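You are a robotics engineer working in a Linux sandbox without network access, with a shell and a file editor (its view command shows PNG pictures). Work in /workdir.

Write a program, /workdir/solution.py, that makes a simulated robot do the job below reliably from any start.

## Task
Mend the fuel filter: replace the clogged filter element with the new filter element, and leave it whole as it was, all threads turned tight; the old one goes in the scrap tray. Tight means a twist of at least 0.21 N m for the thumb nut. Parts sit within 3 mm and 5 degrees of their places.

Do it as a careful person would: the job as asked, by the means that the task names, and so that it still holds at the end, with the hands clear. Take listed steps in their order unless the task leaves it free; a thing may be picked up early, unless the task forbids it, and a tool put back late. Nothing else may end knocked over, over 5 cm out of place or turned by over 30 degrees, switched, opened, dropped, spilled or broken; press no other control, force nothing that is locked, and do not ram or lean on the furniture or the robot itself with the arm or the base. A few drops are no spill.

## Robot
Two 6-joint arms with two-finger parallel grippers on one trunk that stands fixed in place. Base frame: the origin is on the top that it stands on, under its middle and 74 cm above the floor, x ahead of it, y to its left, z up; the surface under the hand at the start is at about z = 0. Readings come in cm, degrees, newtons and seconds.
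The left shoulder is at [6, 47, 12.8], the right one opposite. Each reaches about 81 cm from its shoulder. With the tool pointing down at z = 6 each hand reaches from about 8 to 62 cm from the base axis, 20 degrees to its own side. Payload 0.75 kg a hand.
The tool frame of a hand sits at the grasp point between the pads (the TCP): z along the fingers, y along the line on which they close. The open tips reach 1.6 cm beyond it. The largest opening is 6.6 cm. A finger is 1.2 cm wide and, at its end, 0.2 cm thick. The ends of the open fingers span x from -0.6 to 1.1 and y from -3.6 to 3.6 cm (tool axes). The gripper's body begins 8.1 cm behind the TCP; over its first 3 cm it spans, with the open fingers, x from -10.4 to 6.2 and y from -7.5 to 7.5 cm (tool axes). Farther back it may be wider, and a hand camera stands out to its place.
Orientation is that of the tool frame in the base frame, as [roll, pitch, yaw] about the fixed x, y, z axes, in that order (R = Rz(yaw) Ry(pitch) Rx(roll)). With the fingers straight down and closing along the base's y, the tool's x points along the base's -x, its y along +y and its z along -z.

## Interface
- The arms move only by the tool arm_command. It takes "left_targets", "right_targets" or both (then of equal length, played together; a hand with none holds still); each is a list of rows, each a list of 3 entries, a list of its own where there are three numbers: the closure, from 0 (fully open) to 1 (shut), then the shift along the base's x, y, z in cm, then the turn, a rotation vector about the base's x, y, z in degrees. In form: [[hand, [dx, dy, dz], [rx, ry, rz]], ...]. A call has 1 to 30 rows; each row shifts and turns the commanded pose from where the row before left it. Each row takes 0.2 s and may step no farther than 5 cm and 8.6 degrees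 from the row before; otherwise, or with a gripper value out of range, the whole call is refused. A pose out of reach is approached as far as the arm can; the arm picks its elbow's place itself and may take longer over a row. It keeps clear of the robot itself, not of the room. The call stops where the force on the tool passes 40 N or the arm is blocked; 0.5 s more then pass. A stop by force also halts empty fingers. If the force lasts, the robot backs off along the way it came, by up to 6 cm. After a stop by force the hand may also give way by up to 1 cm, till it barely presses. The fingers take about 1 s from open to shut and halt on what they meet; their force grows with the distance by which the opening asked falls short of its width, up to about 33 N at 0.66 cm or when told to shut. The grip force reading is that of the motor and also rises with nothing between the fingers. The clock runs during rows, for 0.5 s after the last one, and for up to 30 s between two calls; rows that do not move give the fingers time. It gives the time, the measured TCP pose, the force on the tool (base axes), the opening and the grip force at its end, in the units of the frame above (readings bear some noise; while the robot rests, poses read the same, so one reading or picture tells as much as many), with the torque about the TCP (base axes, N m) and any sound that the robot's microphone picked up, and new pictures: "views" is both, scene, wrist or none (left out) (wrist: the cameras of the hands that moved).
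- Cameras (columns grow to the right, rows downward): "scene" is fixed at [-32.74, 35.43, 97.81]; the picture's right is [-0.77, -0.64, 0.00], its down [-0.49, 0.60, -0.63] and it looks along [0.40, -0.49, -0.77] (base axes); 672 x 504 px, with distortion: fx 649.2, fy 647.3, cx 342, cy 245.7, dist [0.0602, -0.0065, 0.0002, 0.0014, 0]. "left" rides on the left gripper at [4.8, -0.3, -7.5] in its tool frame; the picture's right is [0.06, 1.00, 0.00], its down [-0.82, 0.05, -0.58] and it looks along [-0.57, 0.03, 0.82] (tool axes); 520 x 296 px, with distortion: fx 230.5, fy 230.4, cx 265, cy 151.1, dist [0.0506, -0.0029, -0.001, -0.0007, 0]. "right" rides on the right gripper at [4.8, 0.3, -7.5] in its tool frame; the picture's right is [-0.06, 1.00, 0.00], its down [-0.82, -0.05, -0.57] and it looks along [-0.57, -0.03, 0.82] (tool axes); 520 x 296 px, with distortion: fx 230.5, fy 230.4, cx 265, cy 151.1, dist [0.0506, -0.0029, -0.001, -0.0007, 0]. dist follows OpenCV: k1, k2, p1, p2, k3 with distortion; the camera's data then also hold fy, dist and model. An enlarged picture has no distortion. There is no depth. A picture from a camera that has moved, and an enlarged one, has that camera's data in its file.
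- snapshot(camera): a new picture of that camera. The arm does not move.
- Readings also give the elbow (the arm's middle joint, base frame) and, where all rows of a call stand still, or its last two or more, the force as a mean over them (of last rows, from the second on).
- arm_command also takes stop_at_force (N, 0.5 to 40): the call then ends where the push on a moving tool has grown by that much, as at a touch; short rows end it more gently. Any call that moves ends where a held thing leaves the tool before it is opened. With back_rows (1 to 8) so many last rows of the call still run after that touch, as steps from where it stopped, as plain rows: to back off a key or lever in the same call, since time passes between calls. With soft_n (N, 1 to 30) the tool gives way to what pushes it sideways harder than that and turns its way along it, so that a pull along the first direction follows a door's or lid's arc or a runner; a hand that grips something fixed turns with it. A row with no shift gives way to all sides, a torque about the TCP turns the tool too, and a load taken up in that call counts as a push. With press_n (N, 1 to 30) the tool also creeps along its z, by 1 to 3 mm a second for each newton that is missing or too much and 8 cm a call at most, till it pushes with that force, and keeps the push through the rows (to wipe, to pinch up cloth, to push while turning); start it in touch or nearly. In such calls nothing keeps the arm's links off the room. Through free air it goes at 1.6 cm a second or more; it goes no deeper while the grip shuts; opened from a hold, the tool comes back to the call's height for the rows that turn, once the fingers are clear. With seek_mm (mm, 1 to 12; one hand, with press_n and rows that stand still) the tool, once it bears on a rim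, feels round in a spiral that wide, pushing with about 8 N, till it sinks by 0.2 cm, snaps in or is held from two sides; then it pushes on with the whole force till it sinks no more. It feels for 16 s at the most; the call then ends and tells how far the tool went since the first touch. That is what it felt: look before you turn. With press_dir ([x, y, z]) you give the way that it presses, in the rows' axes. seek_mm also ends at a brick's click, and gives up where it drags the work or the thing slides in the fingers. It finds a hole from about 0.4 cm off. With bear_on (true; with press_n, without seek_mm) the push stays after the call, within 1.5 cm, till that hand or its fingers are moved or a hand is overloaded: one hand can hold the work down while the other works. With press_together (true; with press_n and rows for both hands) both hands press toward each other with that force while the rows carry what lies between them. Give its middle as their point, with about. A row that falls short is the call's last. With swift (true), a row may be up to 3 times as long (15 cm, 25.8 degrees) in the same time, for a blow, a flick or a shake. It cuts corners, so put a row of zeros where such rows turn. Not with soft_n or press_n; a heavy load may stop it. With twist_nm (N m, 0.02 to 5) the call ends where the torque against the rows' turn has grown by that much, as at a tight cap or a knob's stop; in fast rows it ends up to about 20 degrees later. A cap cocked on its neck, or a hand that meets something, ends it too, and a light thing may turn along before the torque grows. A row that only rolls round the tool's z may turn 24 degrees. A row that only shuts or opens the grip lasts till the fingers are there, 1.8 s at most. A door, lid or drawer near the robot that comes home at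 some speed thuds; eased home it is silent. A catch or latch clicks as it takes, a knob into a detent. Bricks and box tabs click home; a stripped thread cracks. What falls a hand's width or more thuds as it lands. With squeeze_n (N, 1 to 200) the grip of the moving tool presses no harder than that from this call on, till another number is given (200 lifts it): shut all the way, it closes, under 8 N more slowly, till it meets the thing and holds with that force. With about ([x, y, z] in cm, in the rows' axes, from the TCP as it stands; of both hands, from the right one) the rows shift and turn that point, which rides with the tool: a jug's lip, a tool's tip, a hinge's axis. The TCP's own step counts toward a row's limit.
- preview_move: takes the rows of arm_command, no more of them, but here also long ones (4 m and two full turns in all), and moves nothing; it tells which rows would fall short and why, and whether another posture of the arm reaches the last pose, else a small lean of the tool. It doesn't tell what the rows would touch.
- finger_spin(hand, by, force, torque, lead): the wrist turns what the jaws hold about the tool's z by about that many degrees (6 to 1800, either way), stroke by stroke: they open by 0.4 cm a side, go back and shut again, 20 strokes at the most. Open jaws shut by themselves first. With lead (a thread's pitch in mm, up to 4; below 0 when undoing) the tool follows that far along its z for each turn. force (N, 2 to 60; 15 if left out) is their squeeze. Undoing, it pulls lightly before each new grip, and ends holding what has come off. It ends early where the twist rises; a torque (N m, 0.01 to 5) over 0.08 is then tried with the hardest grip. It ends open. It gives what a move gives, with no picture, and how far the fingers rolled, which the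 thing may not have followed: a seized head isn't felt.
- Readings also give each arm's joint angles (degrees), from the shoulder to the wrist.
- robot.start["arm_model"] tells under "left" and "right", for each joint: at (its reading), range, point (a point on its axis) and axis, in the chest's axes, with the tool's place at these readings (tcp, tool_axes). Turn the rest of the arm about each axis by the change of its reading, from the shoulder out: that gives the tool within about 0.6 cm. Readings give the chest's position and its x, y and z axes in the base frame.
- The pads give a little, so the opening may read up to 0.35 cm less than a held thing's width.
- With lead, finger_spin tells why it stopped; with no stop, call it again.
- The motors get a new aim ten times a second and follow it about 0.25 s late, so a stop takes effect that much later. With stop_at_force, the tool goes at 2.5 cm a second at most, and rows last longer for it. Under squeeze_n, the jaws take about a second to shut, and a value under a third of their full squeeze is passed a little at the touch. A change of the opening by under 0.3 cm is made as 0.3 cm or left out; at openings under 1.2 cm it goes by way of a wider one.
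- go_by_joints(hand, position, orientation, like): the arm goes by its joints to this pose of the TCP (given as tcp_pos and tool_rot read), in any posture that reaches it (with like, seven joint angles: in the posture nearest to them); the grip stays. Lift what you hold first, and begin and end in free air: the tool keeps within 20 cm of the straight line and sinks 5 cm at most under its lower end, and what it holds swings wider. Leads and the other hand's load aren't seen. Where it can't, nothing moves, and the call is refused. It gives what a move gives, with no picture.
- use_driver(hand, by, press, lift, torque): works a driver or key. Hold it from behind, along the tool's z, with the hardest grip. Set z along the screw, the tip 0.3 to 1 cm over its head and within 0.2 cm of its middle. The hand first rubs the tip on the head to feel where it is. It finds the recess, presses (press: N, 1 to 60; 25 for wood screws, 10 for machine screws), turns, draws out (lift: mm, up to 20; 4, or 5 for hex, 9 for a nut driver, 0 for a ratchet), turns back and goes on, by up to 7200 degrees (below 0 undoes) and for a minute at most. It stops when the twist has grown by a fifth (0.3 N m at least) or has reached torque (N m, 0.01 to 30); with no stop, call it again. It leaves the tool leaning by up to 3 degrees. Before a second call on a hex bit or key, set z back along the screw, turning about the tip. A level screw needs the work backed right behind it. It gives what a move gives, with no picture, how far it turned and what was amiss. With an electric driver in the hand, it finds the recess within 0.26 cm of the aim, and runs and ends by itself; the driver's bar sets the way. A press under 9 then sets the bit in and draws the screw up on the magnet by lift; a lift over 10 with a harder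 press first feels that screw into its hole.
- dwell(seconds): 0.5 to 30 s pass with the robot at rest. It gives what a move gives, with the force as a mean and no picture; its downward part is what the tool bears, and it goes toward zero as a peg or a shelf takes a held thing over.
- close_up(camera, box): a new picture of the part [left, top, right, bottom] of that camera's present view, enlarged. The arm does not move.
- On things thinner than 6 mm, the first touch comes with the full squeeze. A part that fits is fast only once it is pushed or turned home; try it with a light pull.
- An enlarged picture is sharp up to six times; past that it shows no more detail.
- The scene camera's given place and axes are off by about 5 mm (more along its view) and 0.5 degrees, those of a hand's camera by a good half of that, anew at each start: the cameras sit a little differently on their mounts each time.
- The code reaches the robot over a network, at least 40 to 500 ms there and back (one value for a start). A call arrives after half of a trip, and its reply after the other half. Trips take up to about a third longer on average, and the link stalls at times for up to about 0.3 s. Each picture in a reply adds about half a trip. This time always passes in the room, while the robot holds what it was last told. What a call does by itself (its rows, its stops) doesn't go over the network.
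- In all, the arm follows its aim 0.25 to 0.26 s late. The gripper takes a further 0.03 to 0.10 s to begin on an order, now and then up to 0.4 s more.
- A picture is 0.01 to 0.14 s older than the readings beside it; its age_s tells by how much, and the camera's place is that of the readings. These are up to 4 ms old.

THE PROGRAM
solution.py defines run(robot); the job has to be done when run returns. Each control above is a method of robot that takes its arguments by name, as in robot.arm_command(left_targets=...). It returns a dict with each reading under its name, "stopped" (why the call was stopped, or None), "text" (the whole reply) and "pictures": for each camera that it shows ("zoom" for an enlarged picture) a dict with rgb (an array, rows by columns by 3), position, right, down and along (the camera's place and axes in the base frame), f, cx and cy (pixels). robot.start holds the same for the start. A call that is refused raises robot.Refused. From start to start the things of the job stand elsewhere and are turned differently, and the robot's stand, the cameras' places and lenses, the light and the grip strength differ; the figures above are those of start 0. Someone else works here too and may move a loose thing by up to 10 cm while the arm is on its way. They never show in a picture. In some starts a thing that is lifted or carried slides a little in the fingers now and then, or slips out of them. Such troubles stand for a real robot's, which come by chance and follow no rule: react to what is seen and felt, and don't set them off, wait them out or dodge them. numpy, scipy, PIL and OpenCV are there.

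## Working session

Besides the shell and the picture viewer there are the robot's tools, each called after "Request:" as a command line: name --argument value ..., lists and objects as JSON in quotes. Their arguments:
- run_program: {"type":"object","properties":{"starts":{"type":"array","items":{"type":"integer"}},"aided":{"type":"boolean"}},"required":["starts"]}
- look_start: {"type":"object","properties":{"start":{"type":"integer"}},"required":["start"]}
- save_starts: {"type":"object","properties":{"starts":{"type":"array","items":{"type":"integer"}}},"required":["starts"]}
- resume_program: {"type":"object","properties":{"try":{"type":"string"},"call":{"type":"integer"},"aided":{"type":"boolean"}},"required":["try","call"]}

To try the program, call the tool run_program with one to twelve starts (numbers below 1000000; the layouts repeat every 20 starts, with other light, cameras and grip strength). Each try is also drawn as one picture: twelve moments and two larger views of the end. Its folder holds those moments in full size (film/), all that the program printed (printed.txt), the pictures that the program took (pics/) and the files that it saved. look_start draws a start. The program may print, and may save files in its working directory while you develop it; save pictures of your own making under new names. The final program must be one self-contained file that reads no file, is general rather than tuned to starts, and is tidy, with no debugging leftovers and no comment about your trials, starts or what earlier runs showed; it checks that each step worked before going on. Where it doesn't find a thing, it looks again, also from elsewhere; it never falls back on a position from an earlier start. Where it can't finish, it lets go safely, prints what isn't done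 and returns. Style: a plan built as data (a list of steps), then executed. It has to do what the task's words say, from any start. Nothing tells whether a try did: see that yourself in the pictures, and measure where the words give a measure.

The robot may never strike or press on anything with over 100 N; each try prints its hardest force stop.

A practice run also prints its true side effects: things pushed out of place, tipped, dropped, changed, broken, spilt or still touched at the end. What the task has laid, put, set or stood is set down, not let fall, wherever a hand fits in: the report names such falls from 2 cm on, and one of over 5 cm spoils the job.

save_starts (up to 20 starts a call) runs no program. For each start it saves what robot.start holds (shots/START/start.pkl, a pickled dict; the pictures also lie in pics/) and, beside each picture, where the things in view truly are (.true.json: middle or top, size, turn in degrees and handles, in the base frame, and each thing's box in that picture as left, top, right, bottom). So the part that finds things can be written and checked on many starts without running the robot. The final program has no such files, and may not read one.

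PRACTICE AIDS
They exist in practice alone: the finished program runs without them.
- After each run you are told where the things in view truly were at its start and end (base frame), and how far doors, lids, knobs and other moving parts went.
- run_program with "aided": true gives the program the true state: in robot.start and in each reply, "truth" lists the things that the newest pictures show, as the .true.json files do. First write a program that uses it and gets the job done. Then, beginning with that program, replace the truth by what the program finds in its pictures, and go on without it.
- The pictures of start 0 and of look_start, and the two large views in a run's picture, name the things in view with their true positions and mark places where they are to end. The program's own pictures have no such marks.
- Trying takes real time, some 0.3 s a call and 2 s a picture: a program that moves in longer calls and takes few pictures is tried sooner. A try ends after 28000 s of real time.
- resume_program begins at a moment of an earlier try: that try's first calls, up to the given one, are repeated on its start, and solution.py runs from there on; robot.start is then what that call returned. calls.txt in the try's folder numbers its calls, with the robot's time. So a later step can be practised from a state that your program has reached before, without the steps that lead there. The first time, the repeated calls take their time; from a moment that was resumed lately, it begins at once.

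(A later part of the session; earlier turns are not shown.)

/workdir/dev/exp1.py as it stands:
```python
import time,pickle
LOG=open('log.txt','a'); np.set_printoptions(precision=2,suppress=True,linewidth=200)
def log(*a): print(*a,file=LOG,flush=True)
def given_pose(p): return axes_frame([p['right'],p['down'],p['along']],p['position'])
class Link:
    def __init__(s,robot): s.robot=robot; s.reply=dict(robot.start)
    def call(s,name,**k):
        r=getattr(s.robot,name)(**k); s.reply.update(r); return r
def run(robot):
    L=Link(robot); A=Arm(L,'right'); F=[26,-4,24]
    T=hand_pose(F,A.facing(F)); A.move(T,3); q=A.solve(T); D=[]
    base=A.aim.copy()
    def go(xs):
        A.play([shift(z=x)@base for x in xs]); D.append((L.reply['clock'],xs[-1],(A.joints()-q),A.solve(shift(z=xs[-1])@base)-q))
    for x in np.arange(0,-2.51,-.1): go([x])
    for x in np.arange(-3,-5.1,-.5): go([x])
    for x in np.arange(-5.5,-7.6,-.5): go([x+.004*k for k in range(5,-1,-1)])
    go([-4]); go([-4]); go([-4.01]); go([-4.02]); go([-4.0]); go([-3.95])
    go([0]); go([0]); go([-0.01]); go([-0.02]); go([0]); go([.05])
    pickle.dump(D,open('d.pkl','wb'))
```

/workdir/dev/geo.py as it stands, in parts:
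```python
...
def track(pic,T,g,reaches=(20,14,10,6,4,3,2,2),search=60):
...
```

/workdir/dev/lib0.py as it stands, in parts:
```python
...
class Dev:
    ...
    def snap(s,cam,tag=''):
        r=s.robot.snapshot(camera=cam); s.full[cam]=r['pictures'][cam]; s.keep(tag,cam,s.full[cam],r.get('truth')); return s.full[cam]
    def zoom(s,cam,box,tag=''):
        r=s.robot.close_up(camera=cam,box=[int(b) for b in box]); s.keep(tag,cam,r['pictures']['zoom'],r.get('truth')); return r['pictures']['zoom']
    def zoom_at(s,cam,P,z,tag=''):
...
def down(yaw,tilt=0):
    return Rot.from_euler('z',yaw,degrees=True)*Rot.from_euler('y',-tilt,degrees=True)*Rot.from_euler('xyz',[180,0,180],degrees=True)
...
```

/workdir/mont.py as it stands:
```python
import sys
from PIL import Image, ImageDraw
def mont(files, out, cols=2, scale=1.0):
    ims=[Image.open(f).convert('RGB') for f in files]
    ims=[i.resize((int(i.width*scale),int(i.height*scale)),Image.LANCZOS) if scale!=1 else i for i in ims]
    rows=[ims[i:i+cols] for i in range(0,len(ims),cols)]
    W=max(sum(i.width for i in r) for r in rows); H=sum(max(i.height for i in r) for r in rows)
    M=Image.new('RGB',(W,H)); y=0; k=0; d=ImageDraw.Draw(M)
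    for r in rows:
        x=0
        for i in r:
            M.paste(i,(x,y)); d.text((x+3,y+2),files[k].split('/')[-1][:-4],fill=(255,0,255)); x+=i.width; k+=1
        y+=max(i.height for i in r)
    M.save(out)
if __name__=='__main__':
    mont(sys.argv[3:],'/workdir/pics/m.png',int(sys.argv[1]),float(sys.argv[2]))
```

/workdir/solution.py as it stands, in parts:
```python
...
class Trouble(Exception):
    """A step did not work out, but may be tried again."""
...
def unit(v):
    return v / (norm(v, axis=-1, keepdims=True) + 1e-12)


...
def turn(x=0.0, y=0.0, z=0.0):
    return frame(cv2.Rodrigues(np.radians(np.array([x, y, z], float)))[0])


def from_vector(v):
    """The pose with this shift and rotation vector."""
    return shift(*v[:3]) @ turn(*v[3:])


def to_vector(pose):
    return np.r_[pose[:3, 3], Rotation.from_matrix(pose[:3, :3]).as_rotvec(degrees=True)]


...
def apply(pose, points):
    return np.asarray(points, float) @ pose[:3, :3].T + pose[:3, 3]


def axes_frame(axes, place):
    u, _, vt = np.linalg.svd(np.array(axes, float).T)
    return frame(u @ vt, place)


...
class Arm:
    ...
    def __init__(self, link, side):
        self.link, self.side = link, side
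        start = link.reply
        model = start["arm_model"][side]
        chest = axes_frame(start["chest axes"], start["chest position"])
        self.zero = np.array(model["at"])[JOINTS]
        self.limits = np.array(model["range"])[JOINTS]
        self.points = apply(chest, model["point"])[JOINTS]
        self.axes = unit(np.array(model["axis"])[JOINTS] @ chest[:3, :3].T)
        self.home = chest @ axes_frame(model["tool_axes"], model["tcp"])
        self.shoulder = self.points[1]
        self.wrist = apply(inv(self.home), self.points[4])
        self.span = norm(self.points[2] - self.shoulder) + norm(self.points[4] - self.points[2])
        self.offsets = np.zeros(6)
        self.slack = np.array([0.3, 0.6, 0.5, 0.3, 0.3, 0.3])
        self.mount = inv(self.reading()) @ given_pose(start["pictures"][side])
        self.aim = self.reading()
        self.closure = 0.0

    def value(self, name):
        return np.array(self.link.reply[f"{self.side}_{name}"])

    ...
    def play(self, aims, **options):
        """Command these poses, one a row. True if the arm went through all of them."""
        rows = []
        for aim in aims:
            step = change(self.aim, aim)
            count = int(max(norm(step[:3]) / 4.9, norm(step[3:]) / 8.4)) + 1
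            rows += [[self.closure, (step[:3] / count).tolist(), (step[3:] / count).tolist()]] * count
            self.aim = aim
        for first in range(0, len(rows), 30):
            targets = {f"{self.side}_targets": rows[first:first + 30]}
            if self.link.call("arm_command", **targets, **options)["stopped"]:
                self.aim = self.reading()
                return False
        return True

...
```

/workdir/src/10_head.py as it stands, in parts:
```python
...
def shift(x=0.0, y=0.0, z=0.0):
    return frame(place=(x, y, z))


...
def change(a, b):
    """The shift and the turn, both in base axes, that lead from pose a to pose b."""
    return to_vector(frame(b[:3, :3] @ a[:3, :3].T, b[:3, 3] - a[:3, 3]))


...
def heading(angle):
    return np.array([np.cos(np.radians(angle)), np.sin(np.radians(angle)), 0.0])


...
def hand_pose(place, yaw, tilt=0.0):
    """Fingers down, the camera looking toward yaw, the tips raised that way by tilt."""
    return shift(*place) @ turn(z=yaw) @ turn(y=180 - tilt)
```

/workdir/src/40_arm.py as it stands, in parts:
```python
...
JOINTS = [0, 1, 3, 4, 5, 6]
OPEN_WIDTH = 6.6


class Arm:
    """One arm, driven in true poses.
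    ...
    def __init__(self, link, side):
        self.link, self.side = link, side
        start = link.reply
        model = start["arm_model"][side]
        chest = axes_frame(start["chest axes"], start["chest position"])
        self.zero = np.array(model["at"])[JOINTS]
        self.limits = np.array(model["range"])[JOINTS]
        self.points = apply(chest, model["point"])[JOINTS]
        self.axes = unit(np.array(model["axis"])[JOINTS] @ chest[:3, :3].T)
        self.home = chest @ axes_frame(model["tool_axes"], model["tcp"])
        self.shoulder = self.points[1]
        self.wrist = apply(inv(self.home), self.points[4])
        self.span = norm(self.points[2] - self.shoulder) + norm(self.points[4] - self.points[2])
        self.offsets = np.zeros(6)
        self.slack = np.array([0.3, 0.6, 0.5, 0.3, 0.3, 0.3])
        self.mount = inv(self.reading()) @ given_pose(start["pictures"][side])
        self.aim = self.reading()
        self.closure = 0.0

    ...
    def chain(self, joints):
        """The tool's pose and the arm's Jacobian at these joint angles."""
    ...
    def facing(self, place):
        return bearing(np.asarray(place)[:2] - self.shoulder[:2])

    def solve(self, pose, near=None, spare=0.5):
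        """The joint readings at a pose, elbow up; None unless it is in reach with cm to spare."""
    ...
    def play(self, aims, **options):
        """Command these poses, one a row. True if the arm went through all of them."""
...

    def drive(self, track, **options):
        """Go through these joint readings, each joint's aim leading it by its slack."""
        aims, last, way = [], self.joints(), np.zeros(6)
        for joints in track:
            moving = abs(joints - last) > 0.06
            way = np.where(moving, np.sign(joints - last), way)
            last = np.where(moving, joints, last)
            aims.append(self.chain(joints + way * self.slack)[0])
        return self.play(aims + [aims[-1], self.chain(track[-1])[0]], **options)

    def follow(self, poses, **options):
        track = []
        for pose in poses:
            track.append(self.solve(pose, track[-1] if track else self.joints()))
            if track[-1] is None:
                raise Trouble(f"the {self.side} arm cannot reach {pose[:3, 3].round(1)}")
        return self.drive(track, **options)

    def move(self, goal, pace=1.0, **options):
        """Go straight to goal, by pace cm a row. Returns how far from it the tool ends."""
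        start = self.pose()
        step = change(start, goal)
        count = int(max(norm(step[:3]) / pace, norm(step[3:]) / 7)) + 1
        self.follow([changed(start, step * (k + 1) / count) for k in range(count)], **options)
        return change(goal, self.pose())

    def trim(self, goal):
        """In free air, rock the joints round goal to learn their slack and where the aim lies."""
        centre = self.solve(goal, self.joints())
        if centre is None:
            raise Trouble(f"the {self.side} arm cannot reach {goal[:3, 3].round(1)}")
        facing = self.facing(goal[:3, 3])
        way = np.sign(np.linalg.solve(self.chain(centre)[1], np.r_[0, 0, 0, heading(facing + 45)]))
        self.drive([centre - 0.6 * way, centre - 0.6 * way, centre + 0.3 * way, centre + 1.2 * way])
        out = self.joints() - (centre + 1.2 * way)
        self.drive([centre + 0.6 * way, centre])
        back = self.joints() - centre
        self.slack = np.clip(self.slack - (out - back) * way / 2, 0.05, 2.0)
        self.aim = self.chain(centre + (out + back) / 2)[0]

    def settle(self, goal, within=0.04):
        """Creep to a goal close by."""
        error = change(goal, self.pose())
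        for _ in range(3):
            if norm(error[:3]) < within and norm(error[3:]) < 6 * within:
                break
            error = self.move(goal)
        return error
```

View /workdir/pics/m.png

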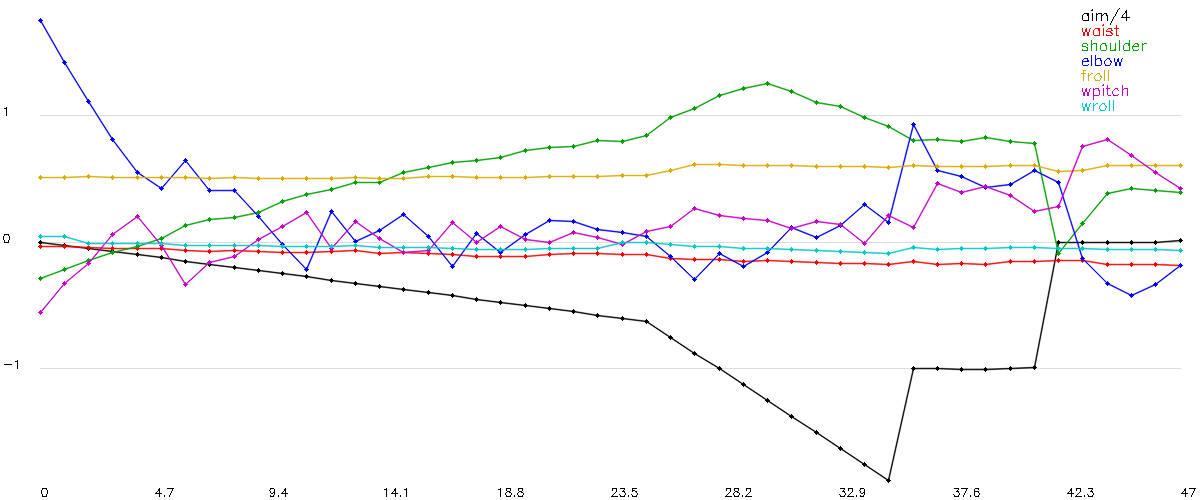

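```bash
cd /workdir; python3 - <<'E'
s=open('src/40_arm.py').read()
i=s.index("    def drive("); j=s.index("    def follow(")
s=s[:i]+'''    def drive(self, track, learn=True, **options):
        """Go through these joint readings, each joint's aim leading it by its slack."""
        aims, last, used = [], self.joints(), np.zeros(6, bool)
        for joints in track:
            moving = abs(joints - last) > STILL
            self.way = np.where(moving, np.sign(joints - last), self.way)
            last, used = np.where(moving, joints, last), used | moving
            aims.append(self.chain(joints + self.bias + self.way * self.slack)[0])
        through = self.play(aims, **options)
        if through and learn:
            error = np.clip(self.joints() - track[-1], -0.5, 0.5)
            self.slack = np.clip(self.slack - 0.3 * error * self.way * used, 0.05, 1.5)
            self.bias = np.clip(self.bias - 0.3 * error, -0.8, 0.8)
        return through

'''+s[j:]
i=s.index("    def trim("); j=s.index("    def settle(")
s=s[:i]+'''    def trim(self):
        """In free air, rock the joints ever less, so that they come to rest on their aim."""
        centre = self.joints() + self.bias
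        pose, jacobian = self.chain(centre)
        way = np.sign(np.linalg.solve(jacobian, np.r_[0, 0, 0, heading(self.facing(pose[:3, 3]) + 45)]))
        sizes = [1.0, 1.0, -1.0, -1.0, 0.8, 0.8, -0.65, -0.65, 0.5, 0.5, -0.4, -0.4, 0.2, 0.0]
        self.play([self.chain(centre + size * way * (1.6 * self.slack + 0.3))[0] for size in sizes])
        self.aim, self.way, self.bias = self.chain(self.joints())[0], np.zeros(6), np.zeros(6)

'''+s[j:]
s=s.replace("self.slack = np.array([0.3, 0.6, 0.5, 0.3, 0.3, 0.3])","self.slack = np.array([0.25, 0.7, 0.6, 0.2, 0.15, 0.3])\n        self.way, self.bias = np.zeros(6), np.zeros(6)")
s=s.replace("OPEN_WIDTH = 6.6","OPEN_WIDTH = 6.6\nSTILL = np.array([0.06, 0.12, 0.15, 0.12, 0.15, 0.2])")
open('src/40_arm.py','w').write(s)
s=open('dev/exp1.py').read()
i=s.index("def run(")
s=s[:i]+'''def run(robot):
    L=Link(robot); A=Arm(L,'right')
    for F in ([20,-14,26],[26,-4,26]):
        T=hand_pose(F,A.facing(F))
        def rep(tag,T): log(tag,L.reply['clock'],change(T,A.pose())[:5],(A.joints()-A.solve(T))[:5],A.slack[:3],A.bias[:3])
        A.move(T,3,learn=False); rep('move',T)
        A.trim(); rep('trim',T); A.move(T); rep('mv',T)
        for k in range(8): T=shift(z=-.8)@T; A.move(T,0.3); rep('down',T)
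        for k in range(2): A.move(T,.3); rep('same',T)
        T=shift(z=6.4)@T; A.move(T,.5); rep('up',T)
'''
open('dev/exp1.py','w').write(s)
E
cat src/10_head.py src/40_arm.py dev/exp1.py > solution.py
```

```text
(no output)
```

Request:
run_program --starts '[9]' --aided true

```text
start 9: the program ran to its end; ended at 43 s after 28 calls; force stops 0; side effects: none; picture: runs/012_start9/film.png
truly, at the start (base frame, cm): new filter element middle [16.3, -24.6, 4.1], turned 92.0 degrees; filter cover middle [27.0, -15.0, 9.7], turned -90.0 degrees; thumb nut middle [27.0, -15.0, 13.5], turned -90.0 degrees; scrap top [30.0, 6.0, 0.4], turned -90.0 degrees; leaflet middle [53.7, -14.4, 13.3], turned -93.0 degrees; valve pack middle [29.4, 21.0, 1.1], turned 180.0 degrees; ball bearing middle [3.4, -11.0, 0.7], turned -97.0 degrees
truly, at the end (base frame, cm): new filter element middle [16.3, -24.6, 4.1], turned 92.0 degrees; filter cover middle [27.0, -15.0, 9.7], turned -90.0 degrees; thumb nut middle [27.0, -15.0, 13.5], turned -90.0 degrees; scrap top [30.0, 6.0, 0.4], turned -90.0 degrees; scrap tray middle [30.0, 6.0, 1.8], turned -90.0 degrees; leaflet middle [53.7, -14.4, 13.3], turned -93.0 degrees; ball bearing middle [3.4, -11.0, 0.7], turned -97.0 degrees; valve pack middle [29.4, 21.0, 1.1], turned 180.0 degrees
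```

```bash
cd /workdir; d=$(ls -d runs/* | tail -1); cat $d/log.txt
```

```text
move 2.6 [-0.21 -0.02 -0.52 -0.38  0.72] [ 0.01  0.15  0.81  0.52 -0.33] [0.25 0.7  0.6 ] [0. 0. 0.]
trim 6.0 [-0.17 -0.05 -0.81 -0.63  1.35] [-0.33  0.4   1.08  0.99 -0.36] [0.25 0.7  0.6 ] [0. 0. 0.]
mv 6.8 [-0.04 -0.18  0.21 -0.11  0.04] [-0.05 -0.22 -0.16 -0.01  0.49] [0.26 0.63 0.56] [0.01 0.07 0.04]
down 8.3 [-0.03 -0.14  0.2   0.12 -0.26] [ 0.07 -0.37  0.05 -0.2   0.11] [0.26 0.63 0.54] [-0.01  0.18  0.02]
down 9.7 [-0.06  0.04 -0.23 -0.3   0.24] [ 0.06  0.26  0.12  0.1  -0.01] [0.28 0.56 0.5 ] [-0.02  0.11 -0.03]
down 10.8 [-0.08  0.01 -0.05  0.01  0.32] [-0.05  0.03  0.06  0.3   0.02] [0.28 0.57 0.48] [-0.01  0.1  -0.04]
down 12.0 [-0.05 -0.02  0.01  0.07  0.19] [-0.05 -0.07  0.06  0.2   0.01] [0.28 0.57 0.46] [ 0.01  0.12 -0.06]
down 13.2 [ 0.04 -0.06  0.04  0.03 -0.12] [-0.04 -0.12  0.07 -0.1  -0.02] [0.28 0.57 0.44] [ 0.02  0.15 -0.08]
down 14.4 [ 0.07 -0.14 -0.06 -0.09 -0.19] [-0.07 -0.18  0.33 -0.21 -0.14] [0.28 0.62 0.34] [ 0.04  0.21 -0.18]
down 15.7 [-0.1   0.09 -0.   -0.13  0.16] [ 0.15  0.2  -0.24  0.1   0.22] [0.24 0.56 0.42] [-0.    0.15 -0.1 ]
down 16.9 [-0.02  0.07 -0.17 -0.07  0.27] [-0.05  0.25  0.03  0.23 -0.1 ] [0.22 0.56 0.41] [ 0.01  0.07 -0.11]
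same 17.7 [ 0.08 -0.02 -0.02  0.17 -0.16] [-0.09 -0.12  0.18 -0.08 -0.29] [0.22 0.52 0.41] [ 0.04  0.1  -0.17]
same 18.6 [ 0.05 -0.1   0.08  0.11 -0.14] [-0.09 -0.25  0.15 -0.09 -0.06] [0.25 0.52 0.46] [ 0.07  0.18 -0.21]
up 22.0 [-0.05  0.05 -0.02  0.01 -0.21] [ 0.21 -0.    0.03 -0.19 -0.12] [0.18 0.53 0.47] [ 0.    0.18 -0.23]
move 23.4 [-0.16  0.07 -0.49 -0.2   0.3 ] [ 0.13 -0.15  1.22  0.2  -0.77] [0.18 0.53 0.47] [ 0.    0.18 -0.23]
trim 26.8 [-0.09  0.24 -0.9  -0.64  0.63] [ 0.09  0.62  0.78  0.32 -0.55] [0.18 0.53 0.47] [0. 0. 0.]
mv 27.7 [ 0.03  0.08 -0.16 -0.23 -0.1 ] [ 0.08  0.28 -0.15 -0.19  0.03] [0.21 0.61 0.43] [-0.03 -0.09  0.04]
down 28.9 [ 0.03  0.06 -0.12 -0.07 -0.18] [ 0.08  0.08  0.1  -0.2  -0.2 ] [0.23 0.64 0.4 ] [-0.05 -0.11  0.02]
down 30.1 [ 0.01  0.01  0.07 -0.03 -0.2 ] [ 0.07  0.03 -0.19 -0.2   0.1 ] [0.26 0.65 0.46] [-0.07 -0.12  0.08]
down 31.4 [-0.1  -0.07 -0.    0.45  0.02] [-0.01 -0.65  1.04  0.21 -0.79] [0.25 0.5  0.31] [-0.07  0.03 -0.07]
down 32.6 [-0.05 -0.2   0.04 -0.05  0.02] [-0.05 -0.45  0.64  0.   -0.13] [0.25 0.64 0.16] [-0.05  0.16 -0.22]
down 33.8 [ 0.   -0.13 -0.15 -0.19  0.09] [-0.06 -0.16  0.54 -0.   -0.17] [0.25 0.69 0.05] [-0.03  0.21 -0.37]
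down 35.1 [ 0.07  0.01  0.03 -0.06  0.02] [-0.07  0.16 -0.32 -0.    0.22] [0.27 0.69 0.14] [-0.01  0.16 -0.28]
down 36.3 [ 0.05  0.04  0.12  0.24 -0.1 ] [-0.04 -0.05 -0.15  0.01 -0.06] [0.28 0.67 0.19] [-0.    0.18 -0.24]
down 37.8 [-0.04  0.07  0.12  0.32 -0.16] [ 0.08 -0.16  0.02 -0.01 -0.22] [0.28 0.67 0.18] [-0.03  0.23 -0.24]
same 38.6 [-0.03  0.02 -0.03  0.09 -0.21] [ 0.11 -0.12  0.25 -0.15 -0.29] [0.32 0.71 0.18] [-0.06  0.27 -0.32]
same 39.5 [-0.09 -0.03 -0.08 -0.08  0.02] [ 0.09 -0.1   0.3  -0.01 -0.13] [0.34 0.74 0.27] [-0.08  0.3  -0.42]
up 42.7 [ 0.06 -0.12 -0.17 -0.51  0.24] [-0.13  0.18  0.05  0.01  0.33] [0.3  0.68 0.27] [-0.05  0.23 -0.41]
```

```bash
cd /workdir; cat > src/20_shapes.py <<'E'
# ---------------------------------------------------------------- shapes

# What an edge looks like, going from inside a shape to outside it.
DARK, BRASS, BRIGHT, EITHER = range(4)
# An edge point is a row: place (3), tangent (3), outward direction (3), tone.


class Lathe:
    """A turned shape. Its profile runs from the top's middle outward and down.

    Each corner is (radius, height, tone of the outline from there on, tone of the ring there).
    """

    def __init__(self, *corners):
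        self.corners = np.array([corner[:2] for corner in corners], float)
        self.outlines = [corner[2] for corner in corners]
        self.rings = [corner[3] if len(corner) > 3 else None for corner in corners]
        self.sides = np.diff(self.corners, axis=0)
        self.normals = unit(np.c_[-self.sides[:, 1], self.sides[:, 0]])
        self.radius, self.height = self.corners.max(0)

    @staticmethod
    def spun(profile, angles):
        """(radial, axial) pairs as vectors at these angles round the axis."""
        profile = np.broadcast_to(profile, (len(angles), 2))
        return np.c_[profile[:, 0] * np.cos(angles), profile[:, 0] * np.sin(angles), profile[:, 1]]

    def edges(self, eye):
        rows = []
        for k in range(1, len(self.sides)):
            count = max(20, int(38 * np.sqrt(self.corners[k, 0])))
            angles = (np.arange(count) + 0.5) * 2 * np.pi / count
            points = self.spun(self.corners[k], angles)
            before, after = (((eye - points) * self.spun(n, angles)).sum(1) > 0 for n in self.normals[k - 1:k + 1])
            if self.rings[k] is not None:
                tone, shown = self.rings[k], before | after
                outward = -unit(np.where(after[:, None], self.sides[k], self.sides[k - 1]))
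            elif self.outlines[k] is not None and self.normals[k - 1] @ self.sides[k] < 0:
                tone, shown, outward = self.outlines[k], before != after, self.normals[k - 1] + self.normals[k]
            else:
                continue
            tangents = self.spun((1, 0), angles + np.pi / 2)
            rows.append(np.c_[points, tangents, self.spun(outward, angles), np.full(count, tone)][shown])
        for corner, side, normal, tone in zip(self.corners, self.sides, self.normals, self.outlines):
            if tone is None or normal[0] < 0.3 or norm(side) < 0.25:
                continue
            graze = (corner[0] - normal[1] * (eye[2] - corner[1]) / normal[0]) / (norm(eye[:2]) + 1e-6)
            if abs(graze) < 0.97:
                count = max(1, int(norm(side) / 0.35))
                along = corner + np.outer((np.arange(count) + 0.5) / count, side)
                for sign in (1, -1):
                    angles = np.full(count, np.arctan2(eye[1], eye[0]) + sign * np.arccos(graze))
                    rows.append(np.c_[self.spun(along, angles), self.spun(unit(side), angles),
                                      self.spun(normal, angles), np.full(count, tone)])
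        return np.vstack(rows)

    def hides(self, eye, points):
        length = norm(eye - points, axis=1)
        (x, y, z), (dx, dy, dz) = points.T, unit(eye - points).T
        hidden = np.zeros(len(points), bool)
        for (r0, z0), (r1, z1) in zip(self.corners[:-1], self.corners[1:]):
            if z0 == z1:
                t = (z0 - z) / (dz + 1e-12)
                radius = np.hypot(x + t * dx, y + t * dy)
                hidden |= (t > 0.06) & (t < length) & (radius >= min(r0, r1)) & (radius <= max(r0, r1))
                continue
            slope = (r1 - r0) / (z1 - z0)
            radius = r0 + slope * (z - z0)
            a = dx * dx + dy * dy - (slope * dz) ** 2 + 1e-12
            b = x * dx + y * dy - radius * slope * dz
            square = b * b - a * (x * x + y * y - radius * radius)
            for sign in (1, -1):
                t = (-b + sign * np.sqrt(np.maximum(square, 0))) / a
                within = (z + t * dz >= min(z0, z1)) & (z + t * dz <= max(z0, z1))
                hidden |= (square > 1e-6) & (t > 0.06) & (t < length) & within
        return hidden


class Flat:
    """A shape given by fixed edges, which hides nothing."""

    def __init__(self, edges):
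        self.rows = np.vstack(edges)

    def edges(self, eye):
        return self.rows

    def hides(self, eye, points):
        return np.zeros(len(points), bool)


def straight_edge(a, b, outward, tone, count):
    a, b = np.array(a, float), np.array(b, float)
    points = a + np.outer(np.linspace(0.08, 0.92, count), b - a)
    return np.c_[points, np.tile(np.r_[unit(b - a), outward, tone], (count, 1))]


class Plate(Flat):
    """The filter's black foot with its four bright bolts."""

    HALF = np.array([6.53, 5.03])

    def __init__(self):
        angles = np.arange(12) * np.pi / 6
        outward, tangents = Lathe.spun((1, 0), angles), Lathe.spun((1, 0), angles + np.pi / 2)
        super().__init__([np.c_[(5.45 * a, 3.95 * b, 0.82) + 0.447 * outward, tangents, outward, np.full(12, BRIGHT)]
                          for a in (1, -1) for b in (1, -1)])

    def edges(self, eye):
        rows = [self.rows]
        for outward in np.array([[1, 0], [0, 1], [-1, 0], [0, -1]]):
            middle, half = outward * self.HALF, outward[::-1] * self.HALF
            z = 0.0 if (eye[:2] - middle) @ outward > 0 else 0.62
            rows.append(straight_edge([*(middle - half), z], [*(middle + half), z], [*outward, 0], DARK, 20))
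        return np.vstack(rows)


def finger_edges(width):
    """The outline of both fingertips in the tool frame, as the hand's camera sees it."""
    lines = [((0.6, 0.0, 1.577), (-0.205, 0.0, 1.568), (0, -1, 1)),
             ((-0.205, 0.0, 1.568), (-1.147, 0.265, -0.944), (-1, -1, 0)),
             ((0.808, 0.018, 1.576), (1.219, 0.916, -0.443), (1, 0, 1))]
    gap = np.array([0, width / 2, 0])
    return Flat([straight_edge((a + gap) * side, (b + gap) * side, outward * side, DARK, 14)
                 for a, b, outward in lines for side in np.array([[1, 1, 1], [1, -1, 1]])])


# One finger's bulk in the tool frame, y counted from its pad.
FINGER = np.array([(x * half, y, z) for half, thick, z in ((0.7, 0.25, 1.7), (1.4, 1.2, -1.0), (1.9, 3.2, -4.0))
                   for x in (1, -1) for y in (-0.05, thick)])

NUT = Lathe((0.425, 0, None), (0.425, 1.8, None, BRASS), (1.526, 1.8, BRASS), (1.606, 1.72, BRASS),
            (1.606, 0.58, BRASS), (0.9, 0.58, BRASS), (0.9, 0, BRASS), (0.425, 0, None))
COVER = Lathe((0.6, 3.6, None), (0.6, 5.8, None), (1.5, 5.8, DARK), (1.6, 5.7, DARK), (1.6, 4.02, None),
              (3.55, 4.02, DARK), (3.7, 3.87, DARK), (3.7, 0, DARK), (3.4, 0, None), (3.4, 3.6, None),
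              (0.6, 3.6, None))
ELEMENT = Lathe((0.9, 0, None), (0.9, 8.2, None, BRIGHT), (2.62, 8.2, DARK), (2.7, 8.12, DARK), (2.7, 7.9, DARK),
                (2.6, 7.9, BRASS), (2.6, 0.3, None), (2.7, 0.3, DARK), (2.7, 0, DARK), (0.9, 0, None))
BOWL = Lathe((0, 13.8, None), (0.4, 13.8, None), (0.4, 1.8, None), (3.2, 1.8, None), (3.2, 6.7, None),
             (3.83, 6.7, EITHER), (3.83, 1.1, None, DARK), (3.84, 0.65, None), (0, 0.65, None))
PLATE = Plate()


E
cat > src/30_vision.py <<'E'
# ---------------------------------------------------------------- seeing

def given_pose(picture):
    return axes_frame([picture["right"], picture["down"], picture["along"]], picture["position"])


class View:
    """A picture, and the pose of the camera that took it."""

    def __init__(self, picture, pose):
        self.rgb, self.pose = picture["rgb"], pose
        self.size = np.array(self.rgb.shape[1::-1])
        self.focal = picture["f"]
        self.matrix = np.array([[picture["f"], 0, picture["cx"]],
                                [0, picture.get("fy", picture["f"]), picture["cy"]], [0, 0, 1]])
        self.distortion = np.array(picture.get("dist", np.zeros(5)), float)
        self.colour = cv2.GaussianBlur(self.rgb.astype(np.float32), (0, 0), 0.8)
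        self.tones = np.dstack([self.colour.mean(2), self.colour[..., 0] - self.colour[..., 2]])
        self.blind = np.zeros(self.rgb.shape[:2], np.uint8)

    @property
    def eye(self):
        return self.pose[:3, 3]

    def depth(self, points):
        return (np.asarray(points) - self.eye) @ self.pose[:3, 2]

    def pixels(self, points):
        local = (np.asarray(points) - self.eye) @ self.pose[:3, :3]
        x, y = (local[..., k] / np.maximum(local[..., 2], 0.5) for k in (0, 1))
        k1, k2, p1, p2, _ = self.distortion
        r2 = np.minimum(x * x + y * y, 4.0)
        gain = 1 + k1 * r2 + k2 * r2 * r2
        bent = np.stack([x * gain + 2 * p1 * x * y + p2 * (r2 + 2 * x * x),
                         y * gain + p1 * (r2 + 2 * y * y) + 2 * p2 * x * y], -1)
        return bent * self.matrix.diagonal()[:2] + self.matrix[:2, 2]

    def on_level(self, pixels, z):
        """Where the rays through these pixels meet the height z."""
        flat = cv2.undistortPoints(np.array(pixels, float).reshape(-1, 1, 2), self.matrix, self.distortion)[:, 0]
        rays = np.c_[flat, np.ones(len(flat))] @ self.pose[:3, :3].T
        return self.eye + rays * ((z - self.eye[2]) / np.minimum(rays[:, 2], -1e-3))[:, None]

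    def sample(self, image, pixels):
        pixels = np.asarray(pixels, np.float32)
        grid = pixels if pixels.ndim == 3 else pixels[None]
        values = cv2.remap(image, grid[..., 0], grid[..., 1], cv2.INTER_LINEAR, borderMode=cv2.BORDER_REPLICATE)
        return values if pixels.ndim == 3 else values[0]

    def shows(self, pixels):
        inside = ((pixels > 3) & (pixels < self.size - 4)).all(-1)
        return inside & (self.sample(self.blind, pixels) == 0)

    def blank(self, points):
        """Disregard what lies behind the hull of these points."""
        hull = cv2.convexHull(np.clip(self.pixels(points), -1e4, 1e4).round().astype(np.int32))
        cv2.fillConvexPoly(self.blind, hull, 255)


def outline(view, model, pose, others=()):
    """The edge points of a model (shapes, each at its height) that nothing hides from the camera."""
    eye = apply(inv(pose), view.eye)
    rows = np.vstack([shape.edges(eye - (0, 0, z)) + np.r_[0, 0, z, np.zeros(7)] for shape, z in model])
    for shape, place in [(shape, pose @ shift(z=z)) for shape, z in model] + list(others):
        rows = rows[~shape.hides(apply(inv(place), view.eye), apply(inv(place) @ pose, rows[:, :3]))]
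    return rows


def in_picture(view, rows, pose):
    """The pixels of edge points and their outward normals in the picture."""
    pixels, ahead, outside = (view.pixels(apply(pose, rows[:, :3] + 0.01 * step))
                              for step in (0, rows[:, 3:6], rows[:, 6:9]))
    normals = unit(ahead - pixels)[:, ::-1] * (-1, 1)
    return pixels, normals * np.sign(((outside - pixels) * normals).sum(1))[:, None]


def contrast(slopes, tones):
    """How much the changes in brightness and in yellowness speak for an edge of each tone."""
    light, yellow = slopes[..., 0], slopes[..., 1]
    return np.select([tones == DARK, tones == BRIGHT, tones == BRASS], [light, -light, -yellow], abs(light))


def nearest_edges(view, pixels, normals, tones, reach):
    """For each point, how far along its normal the best edge lies, and how clear that is (0 to 1)."""
    steps = np.arange(-reach - 2, reach + 2.01, 0.5)
    line = pixels[:, None] + steps[None, :, None] * normals[:, None]
    across = (normals[:, ::-1] * (-1, 1))[:, None]
    profile = sum(view.sample(view.tones, line + side * across) for side in (-1.5, 0, 1.5)) / 3
    rise, steps = contrast(profile[:, 4:] - profile[:, :-4], tones[:, None]), steps[3:-3]
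    level = np.where(tones[:, None] == BRASS, 30, (profile[:, 5:-1, 0] + profile[:, 1:-5, 0]) / 6 + 8)
    before, middle, after = rise[:, :-2], rise[:, 1:-1], rise[:, 2:]
    clear = np.where((middle >= before) & (middle > after), np.clip(middle / level, 0, 1), 0)
    best = np.arange(len(pixels)), np.argmax(clear * np.exp(-0.5 * (steps / reach) ** 2), 1)
    bend = np.minimum(before[best] - 2 * middle[best] + after[best], -1e-6)
    return steps[best[1]] + 0.25 * np.clip((before[best] - after[best]) / bend, -2, 2), clear[best]


def best_slide(view, rows, pose, span):
    """The slide across the picture, of up to span pixels, that lays an outline best on its edges."""
    stride = max(1.0, span / 22)
    pixels, normals = in_picture(view, rows[::2], pose)
    smooth = cv2.GaussianBlur(view.tones, (0, 0), max(1.0, stride))
    grid = np.arange(-span, span + 0.01, stride)
    slides = np.stack(np.meshgrid(grid, grid), -1).reshape(-1, 2)
    spots = pixels[None] + slides[:, None]
    slopes = view.sample(smooth, spots + stride * normals) - view.sample(smooth, spots - stride * normals)
    votes = np.clip(contrast(slopes, rows[None, ::2, 9]), -10, 25) * view.shows(spots)
    return slides[np.argmax(votes.sum(1) * (1 - 0.15 * (norm(slides, axis=1) / span) ** 2))]


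Fit = namedtuple("Fit", "pose weight support count")


def fit(view, model, pose, freedom, pivot=0.0, search=0.0, reach=0.4, others=()):
    """Lay a model's outline on the picture's edges.

    freedom is how far the pose may be off along and about its own axes, round the point at height pivot.
    search and reach (cm) bound the first slide of the whole outline and each point's look for its edge.
    support is the share of the points in view that end on an edge.
    """
    start = pose = pose @ shift(z=pivot)
    model = [(shape, z - pivot) for shape, z in model]
    scale = view.focal / max(view.depth(pose[:3, 3]), 4.0)
    nothing = Fit(pose @ shift(z=-pivot), np.zeros((6, 6)), 0.0, 0)
    rows = outline(view, model, pose, others)
    if len(rows) < 12:
        return nothing
    if search:
        pose = shift(*view.pose[:3, :2] @ best_slide(view, rows, pose, search * scale) / scale) @ pose
    prior = np.diag(1 / np.array(freedom, float) ** 2)
    nudges = [from_vector(v) for v in np.eye(6) * 1e-3]
    for span in np.geomspace(max(reach * scale, 2.5), 2.0, 6):
        rows = outline(view, model, pose, others)
        if len(rows) >= 12:
            rows = rows[view.shows(view.pixels(apply(pose, rows[:, :3])))]
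        if len(rows) < 12:
            return nothing
        pixels, normals = in_picture(view, rows, pose)
        offsets, clear = nearest_edges(view, pixels, normals, rows[:, 9], span)
        jacobian = np.stack([((view.pixels(apply(pose @ nudge, rows[:, :3])) - pixels) * normals).sum(1) * 1e3
                             for nudge in nudges], 1)
        step, spread = np.zeros(6), max(0.6, span / 4)
        for _ in range(5):
            misses = offsets - jacobian @ step
            weights = np.where(clear > 0.12, clear, 0) / (1 + (misses / spread) ** 2) / (2.5 * spread) ** 2
            weight = jacobian.T @ (weights[:, None] * jacobian)
            step = np.linalg.solve(weight + prior,
                                   jacobian.T @ (weights * offsets) - prior @ to_vector(inv(start) @ pose))
        pose = pose @ from_vector(step)
    good = (clear > 0.15) & (abs(misses) < max(1.0, 0.04 * scale))
    return Fit(pose @ shift(z=-pivot), weight, good.mean(), good.sum())


E
cat > src/45_eyes.py <<'E'
class Link:
    """The robot, with its newest readings."""

    def __init__(self, robot):
        self.robot, self.reply = robot, dict(robot.start)

    def call(self, name, **arguments):
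        try:
            reply = getattr(self.robot, name)(**arguments)
        except self.robot.Refused as refusal:
            raise Trouble(f"{name} was refused: {refusal}") from refusal
        self.reply.update(reply)
        return reply


class Camera:
    """The scene camera, or the one on an arm."""

    def __init__(self, link, arm=None):
        self.link, self.arm, self.name = link, arm, arm.side if arm else "scene"
        self.lens = link.robot.start["pictures"][self.name]

    def pose(self):
        return self.arm.pose() @ self.arm.mount if self.arm else given_pose(self.lens)

    def view(self, picture, fingers=False):
        view = View(picture, self.pose())
        if self.arm and not fingers:
            for side in (1, -1):
                view.blank(apply(self.arm.pose(), (FINGER + (0, self.arm.value("width") / 2, 0)) * (1, side, 1)))
        return view

    def look(self):
        return self.view(self.link.call("snapshot", camera=self.name)["pictures"][self.name])

    def look_at(self, points, fingers=False):
        """An enlarged picture that holds these points."""
        whole = View(self.lens, self.pose())
        pixels = np.clip(whole.pixels(points), 0, whole.size)
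        half = whole.size / 2 * np.clip((np.ptp(pixels, axis=0) / whole.size).max(), 1 / 5, 1)
        middle = np.clip((pixels.min(0) + pixels.max(0)) / 2, half, whole.size - half)
        box = np.r_[middle - half, middle + half].round().astype(int).tolist()
        return self.view(self.link.call("close_up", camera=self.name, box=box)["pictures"]["zoom"], fingers)


def around(pose, radius, low, high):
    """Points that enclose a cylinder about the pose's z."""
    angles = np.arange(12) * np.pi / 6
    return apply(pose, np.vstack([Lathe.spun((radius, z), angles) for z in (low, high)]))


Sighting = namedtuple("Sighting", "joints seen root")


class Calibration:
    """An arm's joint offsets, its camera's mount and the filter's place, from what that camera saw."""

    PIVOT = 10.0

    def __init__(self, arm, filter_pose):
        self.arm, self.filter = arm, filter_pose
        self.first_mount, self.first_filter, self.state = arm.mount, filter_pose, np.zeros(15)
        self.of_filter, self.of_fingers = [], []
        self.usual = [arm.solve(hand_pose(arm.shoulder * (1, 1, 0) + r * heading(arm.facing((20, 0))) + (0, 0, 14),
                                          arm.facing((20, 0)))) for r in (35, 50)]

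    def sighting(self, view, found, pivot, floor):
        """floor: the doubt, in cm and degrees, that is left however sharp the picture is."""
        doubt = inv(found.weight + 1e-3 * np.eye(6)) + np.diag(np.repeat(floor, 3) ** 2)
        return Sighting(self.arm.joints(), inv(view.pose) @ found.pose @ shift(z=pivot),
                        np.linalg.cholesky(inv(doubt)).T)

    def add_filter(self, view, found):
        self.of_filter.append(self.sighting(view, found, self.PIVOT, (0.02, 0.05)))
        self.solve()

    def add_fingers(self, view, found):
        self.of_fingers.append(self.sighting(view, found, 0.0, (0.02, 0.05)))
        self.solve()

    def unpack(self, state):
        place = shift(*state[12:14]) @ self.first_filter @ turn(z=state[14])
        return state[:6], self.first_mount @ from_vector(state[6:12]), place

    def misfit(self, state):
        offsets, mount, place = self.unpack(state)
        chain = self.arm.chain
        parts = [state / np.r_[4, 1, 1, 4, 1, 5, [0.25] * 3, [0.35] * 3, 1.5, 1.5, 10]]
        parts += [change(chain(joints)[0], chain(joints + offsets)[0])[:3] / 0.6 for joints in self.usual]
        parts += [s.root @ to_vector(inv(mount @ s.seen)) for s in self.of_fingers]
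        parts += [s.root @ to_vector(inv(chain(s.joints + offsets)[0] @ mount @ s.seen) @ place @ shift(z=self.PIVOT))
                  for s in self.of_filter]
        return np.concatenate(parts)

    def solve(self):
        self.state = least_squares(self.misfit, self.state, loss="soft_l1", f_scale=3.0, max_nfev=20).x
        self.arm.offsets, self.arm.mount, self.filter = self.unpack(self.state)


E
cat > dev/dbg.py <<'E'
import time as _time, pickle as _pickle, os as _os
_LOG=open('log.txt','a'); np.set_printoptions(precision=2,suppress=True,linewidth=220)
_L={}
def log(*a): print(f"[{_L['link'].reply['clock']:.0f}s #{_L.get('n',0)}]" if 'link' in _L else '',*[round(float(x),2) if isinstance(x,(float,np.floating)) else x for x in a],file=_LOG,flush=True)
_call=Link.call
def _c(self,name,**k):
    _L['link']=self; _L['n']=_L.get('n',0)+1
    r=_call(self,name,**k)
    if r.get('stopped'): log('STOPPED',name,r['stopped'])
    for key in r:
        if 'sound' in key or 'heard' in key: log('SOUND',key,r[key])
    if name not in('arm_command','close_up','snapshot','dwell'): log(name,k,[l for l in r['text'].split('\n') if not l.startswith(('left','right','chest','clock'))])
    if name in('close_up','snapshot'): _L['pic']=_L['n']
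    return r
Link.call=_c
_fit=fit
def fit(view,model,pose,freedom,pivot=0.0,search=0.0,reach=0.4,others=()):
    f=_fit(view,model,pose,freedom,pivot,search,reach,others)
    _os.makedirs('fits',exist_ok=True); _L['k']=_L.get('k',0)+1; name=f"fits/{_L.get('pic',0):03d}_{_L['k']:03d}"
    im=np.ascontiguousarray(view.rgb[...,::-1]); rows=outline(view,model,f.pose,others)
    if len(rows):
        px,n=in_picture(view,rows,f.pose); off,cl=nearest_edges(view,px,n,rows[:,9],2.0); ok=view.shows(px)
        for p,o,c in zip(px[ok],off[ok],cl[ok]): cv2.circle(im,(int(round(p[0])),int(round(p[1]))),1,(0,255,0) if c>.15 and abs(o)<1.3 else (0,0,255),-1)
    cv2.putText(im,f'{f.support:.2f} {f.count}',(80,12),0,.4,(255,0,255)); cv2.imwrite(name+'.jpg',im)
    names={id(v):k for k,v in globals().items() if isinstance(v,(Lathe,Flat))}
    _pickle.dump(dict(pic=_L.get('pic',0),cam=view.pose,K=view.matrix,dist=view.distortion,blind=np.packbits(view.blind>0),model=[(names.get(id(s),'F'),z) for s,z in model],pose=pose,freedom=freedom,pivot=pivot,search=search,reach=reach,
        others=[(names.get(id(s)),p) for s,p in others],out=f.pose,support=f.support,truth=_L['link'].reply.get('truth') if 'link' in _L else None),open(name+'.pkl','wb'))
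    return f
def truth(name):
    for t in _L['link'].reply.get('truth',[]):
        if t['name']==name: return t
E
cat > dev/exp1.py <<'E'
def run(robot):
    L=Link(robot); A=Arm(L,'right'); cam=Camera(L,A); scene=Camera(L); _L['link']=L
    C=Calibration(A,shift(27.5,-15.3,0)@turn(z=-90)); y=A.facing(C.filter[:3,3])
    WHOLE=[(PLATE,0),(BOWL,0),(COVER,6.8),(NUT,12.6)]
    def at(z,back=0,dy=0): return hand_pose(C.filter[:3,3]-back*heading(y+dy)+(0,0,z),y+dy)
    def rep(tag): log(tag,change(at(0),A.pose()),A.value('contact_force'),A.value('moment'),A.value('width'),A.value('grip_force'))
    for k,(z,back,dy) in enumerate(((24,7,0),(20,3,-70),(20,3,70),(18,0,0))):
        A.move(at(z,back,dy),2.5,learn=False); A.play([A.aim]*2)
        v=cam.look_at(around(C.filter,8 if k==0 else 6,0,15))
        f=fit(v,WHOLE,C.filter,[2,2,1,5,5,8] if k==0 else [.5,.5,.5,2,2,3],10,search=3 if k==0 else 1,reach=.8 if k==0 else .4); log('filter',f.support,f.count,change(C.filter,f.pose)); C.add_filter(v,f)
        if k in(0,3):
            v=cam.look_at(around(A.pose(),4.5,0,1.6),fingers=True); f=fit(v,[(finger_edges(A.value('width')),0)],A.pose(),[.3,.3,.3,.4,.4,.4],search=.5,reach=.3); log('fingers',f.support,f.count,to_vector(inv(A.pose())@f.pose)); C.add_fingers(v,f)
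        log(C.state,C.filter[:3,3],abs(C.misfit(C.state)[21:]).max())
    A.trim(); A.move(at(17)); A.move(at(15.5),.4); A.move(at(14.6),.3); A.settle(at(14.6)); rep('at nut')
    scene.look_at(around(C.filter,5,10,17)); cam.look_at(around(C.filter,5,10,15))
    for k in range(3):
        r=L.call('finger_spin',hand='right',by=-1800,force=15,lead=-1.25); rep('spun'); log(r['text'] if k==0 else '', truth('thumb nut'))
        scene.look_at(around(C.filter,5,10,17)); log(truth('thumb nut'))
        if A.value('width')<3.6: break
E
cat > build.sh <<'E'
cd /workdir; cat src/*.py dev/dbg.py "$@" > solution.py; python3 -m py_compile solution.py
E
sh build.sh dev/exp1.py
```

```text
(no output)
```

Request:
run_program --starts '[9]' --aided true

```text
start 9: the program ran to its end; ended at 249 s after 29 calls; force stops 0; side effects: none; picture: runs/013_start9/film.png
truly, at the start (base frame, cm): new filter element middle [16.3, -24.6, 4.1], turned 92.0 degrees; filter cover middle [27.0, -15.0, 9.7], turned -90.0 degrees; thumb nut middle [27.0, -15.0, 13.5], turned -90.0 degrees; scrap top [30.0, 6.0, 0.4], turned -90.0 degrees; leaflet middle [53.7, -14.4, 13.3], turned -93.0 degrees; valve pack middle [29.4, 21.0, 1.1], turned 180.0 degrees; ball bearing middle [3.4, -11.0, 0.7], turned -97.0 degrees
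truly, at the end (base frame, cm): new filter element middle [16.3, -24.6, 4.1], turned 92.0 degrees; filter cover middle [27.0, -15.0, 9.7], turned 55.0 degrees; thumb nut middle [27.0, -15.0, 14.3], turned -35.0 degrees; scrap top [30.0, 6.0, 0.4], turned -90.0 degrees; scrap tray middle [30.0, 6.0, 1.8], turned -90.0 degrees; leaflet middle [53.7, -14.4, 13.3], turned -93.0 degrees; ball bearing middle [3.4, -11.0, 0.7], turned -97.0 degrees; valve pack middle [29.4, 21.0, 1.1], turned 180.0 degrees
```

```bash
cd /workdir; d=$(ls -d runs/* | tail -1); cat $d/log.txt; python3 mont.py 3 0.8 $d/fits/*.jpg $(ls $d/pics/*zoom.png | tail -n +7)
```

```text
[3s #3] filter 0.82 267 [-1.32  0.4  -0.34  0.35  1.79  0.24]
[3s #4] fingers 1.0 84 [ 0.17 -0.03 -0.07 -0.07  0.1  -0.05]
[3s #4] [ 0.68 -0.24 -0.22 -1.64 -0.11  0.82  0.02  0.13  0.09 -0.11 -0.02  0.   -0.26  0.33  0.08] [ 27.24 -14.97   0.  ] 0.11
[8s #7] filter 0.86 273 [ 0.06 -0.02  0.12  0.55 -0.16  0.16]
[8s #7] [ 0.7   0.21 -0.58 -1.67  0.26  1.37  0.04  0.12  0.08 -0.16 -0.09 -0.   -0.25  0.19 -0.39] [ 27.25 -15.11   0.  ] 2.48
[14s #10] filter 0.81 241 [-0.1   0.    0.05 -0.52 -0.09  0.09]
[14s #10] [ 0.59  0.72 -1.11 -1.44  0.15  0.48  0.07  0.08  0.05 -0.21 -0.26 -0.03 -0.18  0.54  0.33] [ 27.32 -14.76   0.  ] 2.12
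[18s #13] filter 0.87 241 [ 0.04 -0.03  0.   -0.12  0.04 -0.09]
[18s #14] fingers 1.0 84 [ 0.05  0.01 -0.01 -0.1   0.06 -0.05]
[18s #14] [ 0.6   0.77 -1.17 -1.46  0.11  0.67  0.07  0.1   0.07 -0.19 -0.23 -0.02 -0.13  0.59  0.11] [ 27.37 -14.71   0.  ] 1.81
[28s #21] at nut [-0.02 -0.04 14.48 -0.14  0.02  0.04] [1.1 0.2 0.5] [-0.03  0.04 -0.03] 6.6 0.0
[102s #24] finger_spin {'hand': 'right', 'by': -1800, 'force': 15, 'lead': -1.25} ['fingers rolled: -870.0', 'strokes: 6']
[102s #24] spun [ -0.18  -0.09  14.7    0.32   1.48 147.46] [ 0.1 -0.6 -0.2] [ 0.03 -0.05 -0.02] 4.86 0.2
[102s #24] clock: 101.8
left_tcp_pos: [29.98, 46.94, 32.37]
left_tool_rot: [-180.0, -1.2, 180.0]
left_contact_force: [0.2, 0.3, -0.5]
left_mean force: [-0.23, -0.17, 0.09]
left_moment: [0.0, 0.0, -0.01]
left_width: 6.6
left_grip_force: 0.2
left_joint angles: [0.2, -19.0, 0.0, 91.0, 0.0, 109.2, 0.2]
left_elbow: [1.9, 46.99, 43.1]
right_tcp_pos: [26.81, -15.2, 14.64]
right_tool_rot: [-179.6, 1.9, 23.1]
right_contact_force: [0.1, -0.6, -0.2]
right_mean force: [-0.06, 0.02, -0.14]
right_moment: [0.03, -0.05, -0.02]
right_width: 4.86
right_grip_force: 0.2
right_joint angles: [56.1, 6.7, 0.0, 97.4, 1.3, 77.2, -147.3]
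right_elbow: [11.2, -39.21, 41.91]
chest position: [0.0, -0.01, 12.79]
chest axes: [[1.0, 0.0, 0.0], [0.0, 1.0, 0.0], [0.0, 0.0, 1.0]]
fingers rolled: -870.0
strokes: 6 {'name': 'thumb nut', 'centre': [27.0, -15.0, 13.8], 'size': [3.2, 3.2, 1.8], 'yaw': 51.0, 'tilt': 0, 'foot_top_z': [12.9, 14.7]}
[102s #25] {'name': 'thumb nut', 'centre': [27.0, -15.0, 13.8], 'size': [3.2, 3.2, 1.8], 'yaw': 51.0, 'tilt': 0, 'foot_top_z': [12.9, 14.7]}
[171s #26] finger_spin {'hand': 'right', 'by': -1800, 'force': 15, 'lead': -1.25} ['fingers rolled: -720.0', 'strokes: 5']
[171s #26] spun [ -0.1   -0.02  14.66   0.35   2.21 144.87] [ 0.6 -1.1 -0.2] [-0.01 -0.03  0.03] 4.86 0.1
[171s #26]  {'name': 'thumb nut', 'centre': [27.0, -15.0, 14.0], 'size': [3.2, 3.2, 1.8], 'yaw': 35.0, 'tilt': 0, 'foot_top_z': [13.1, 14.9]}
[171s #27] {'name': 'thumb nut', 'centre': [27.0, -15.0, 14.0], 'size': [3.2, 3.2, 1.8], 'yaw': 35.0, 'tilt': 0, 'foot_top_z': [13.1, 14.9]}
[249s #28] finger_spin {'hand': 'right', 'by': -1800, 'force': 15, 'lead': -1.25} ['fingers rolled: -613.0', 'strokes: 6']
[249s #28] spun [-0.05 -0.01 14.71 -1.3   1.48 36.86] [-0.6 -0.1 -0.5] [ 0.   -0.06  0.02] 4.77 0.1
[249s #28]  {'name': 'thumb nut', 'centre': [27.0, -15.0, 14.3], 'size': [3.2, 3.2, 1.8], 'yaw': -35.0, 'tilt': 0, 'foot_top_z': [13.4, 15.2]}
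[249s #29] {'name': 'thumb nut', 'centre': [27.0, -15.0, 14.3], 'size': [3.2, 3.2, 1.8], 'yaw': -35.0, 'tilt': 0, 'foot_top_z': [13.4, 15.2]}
```

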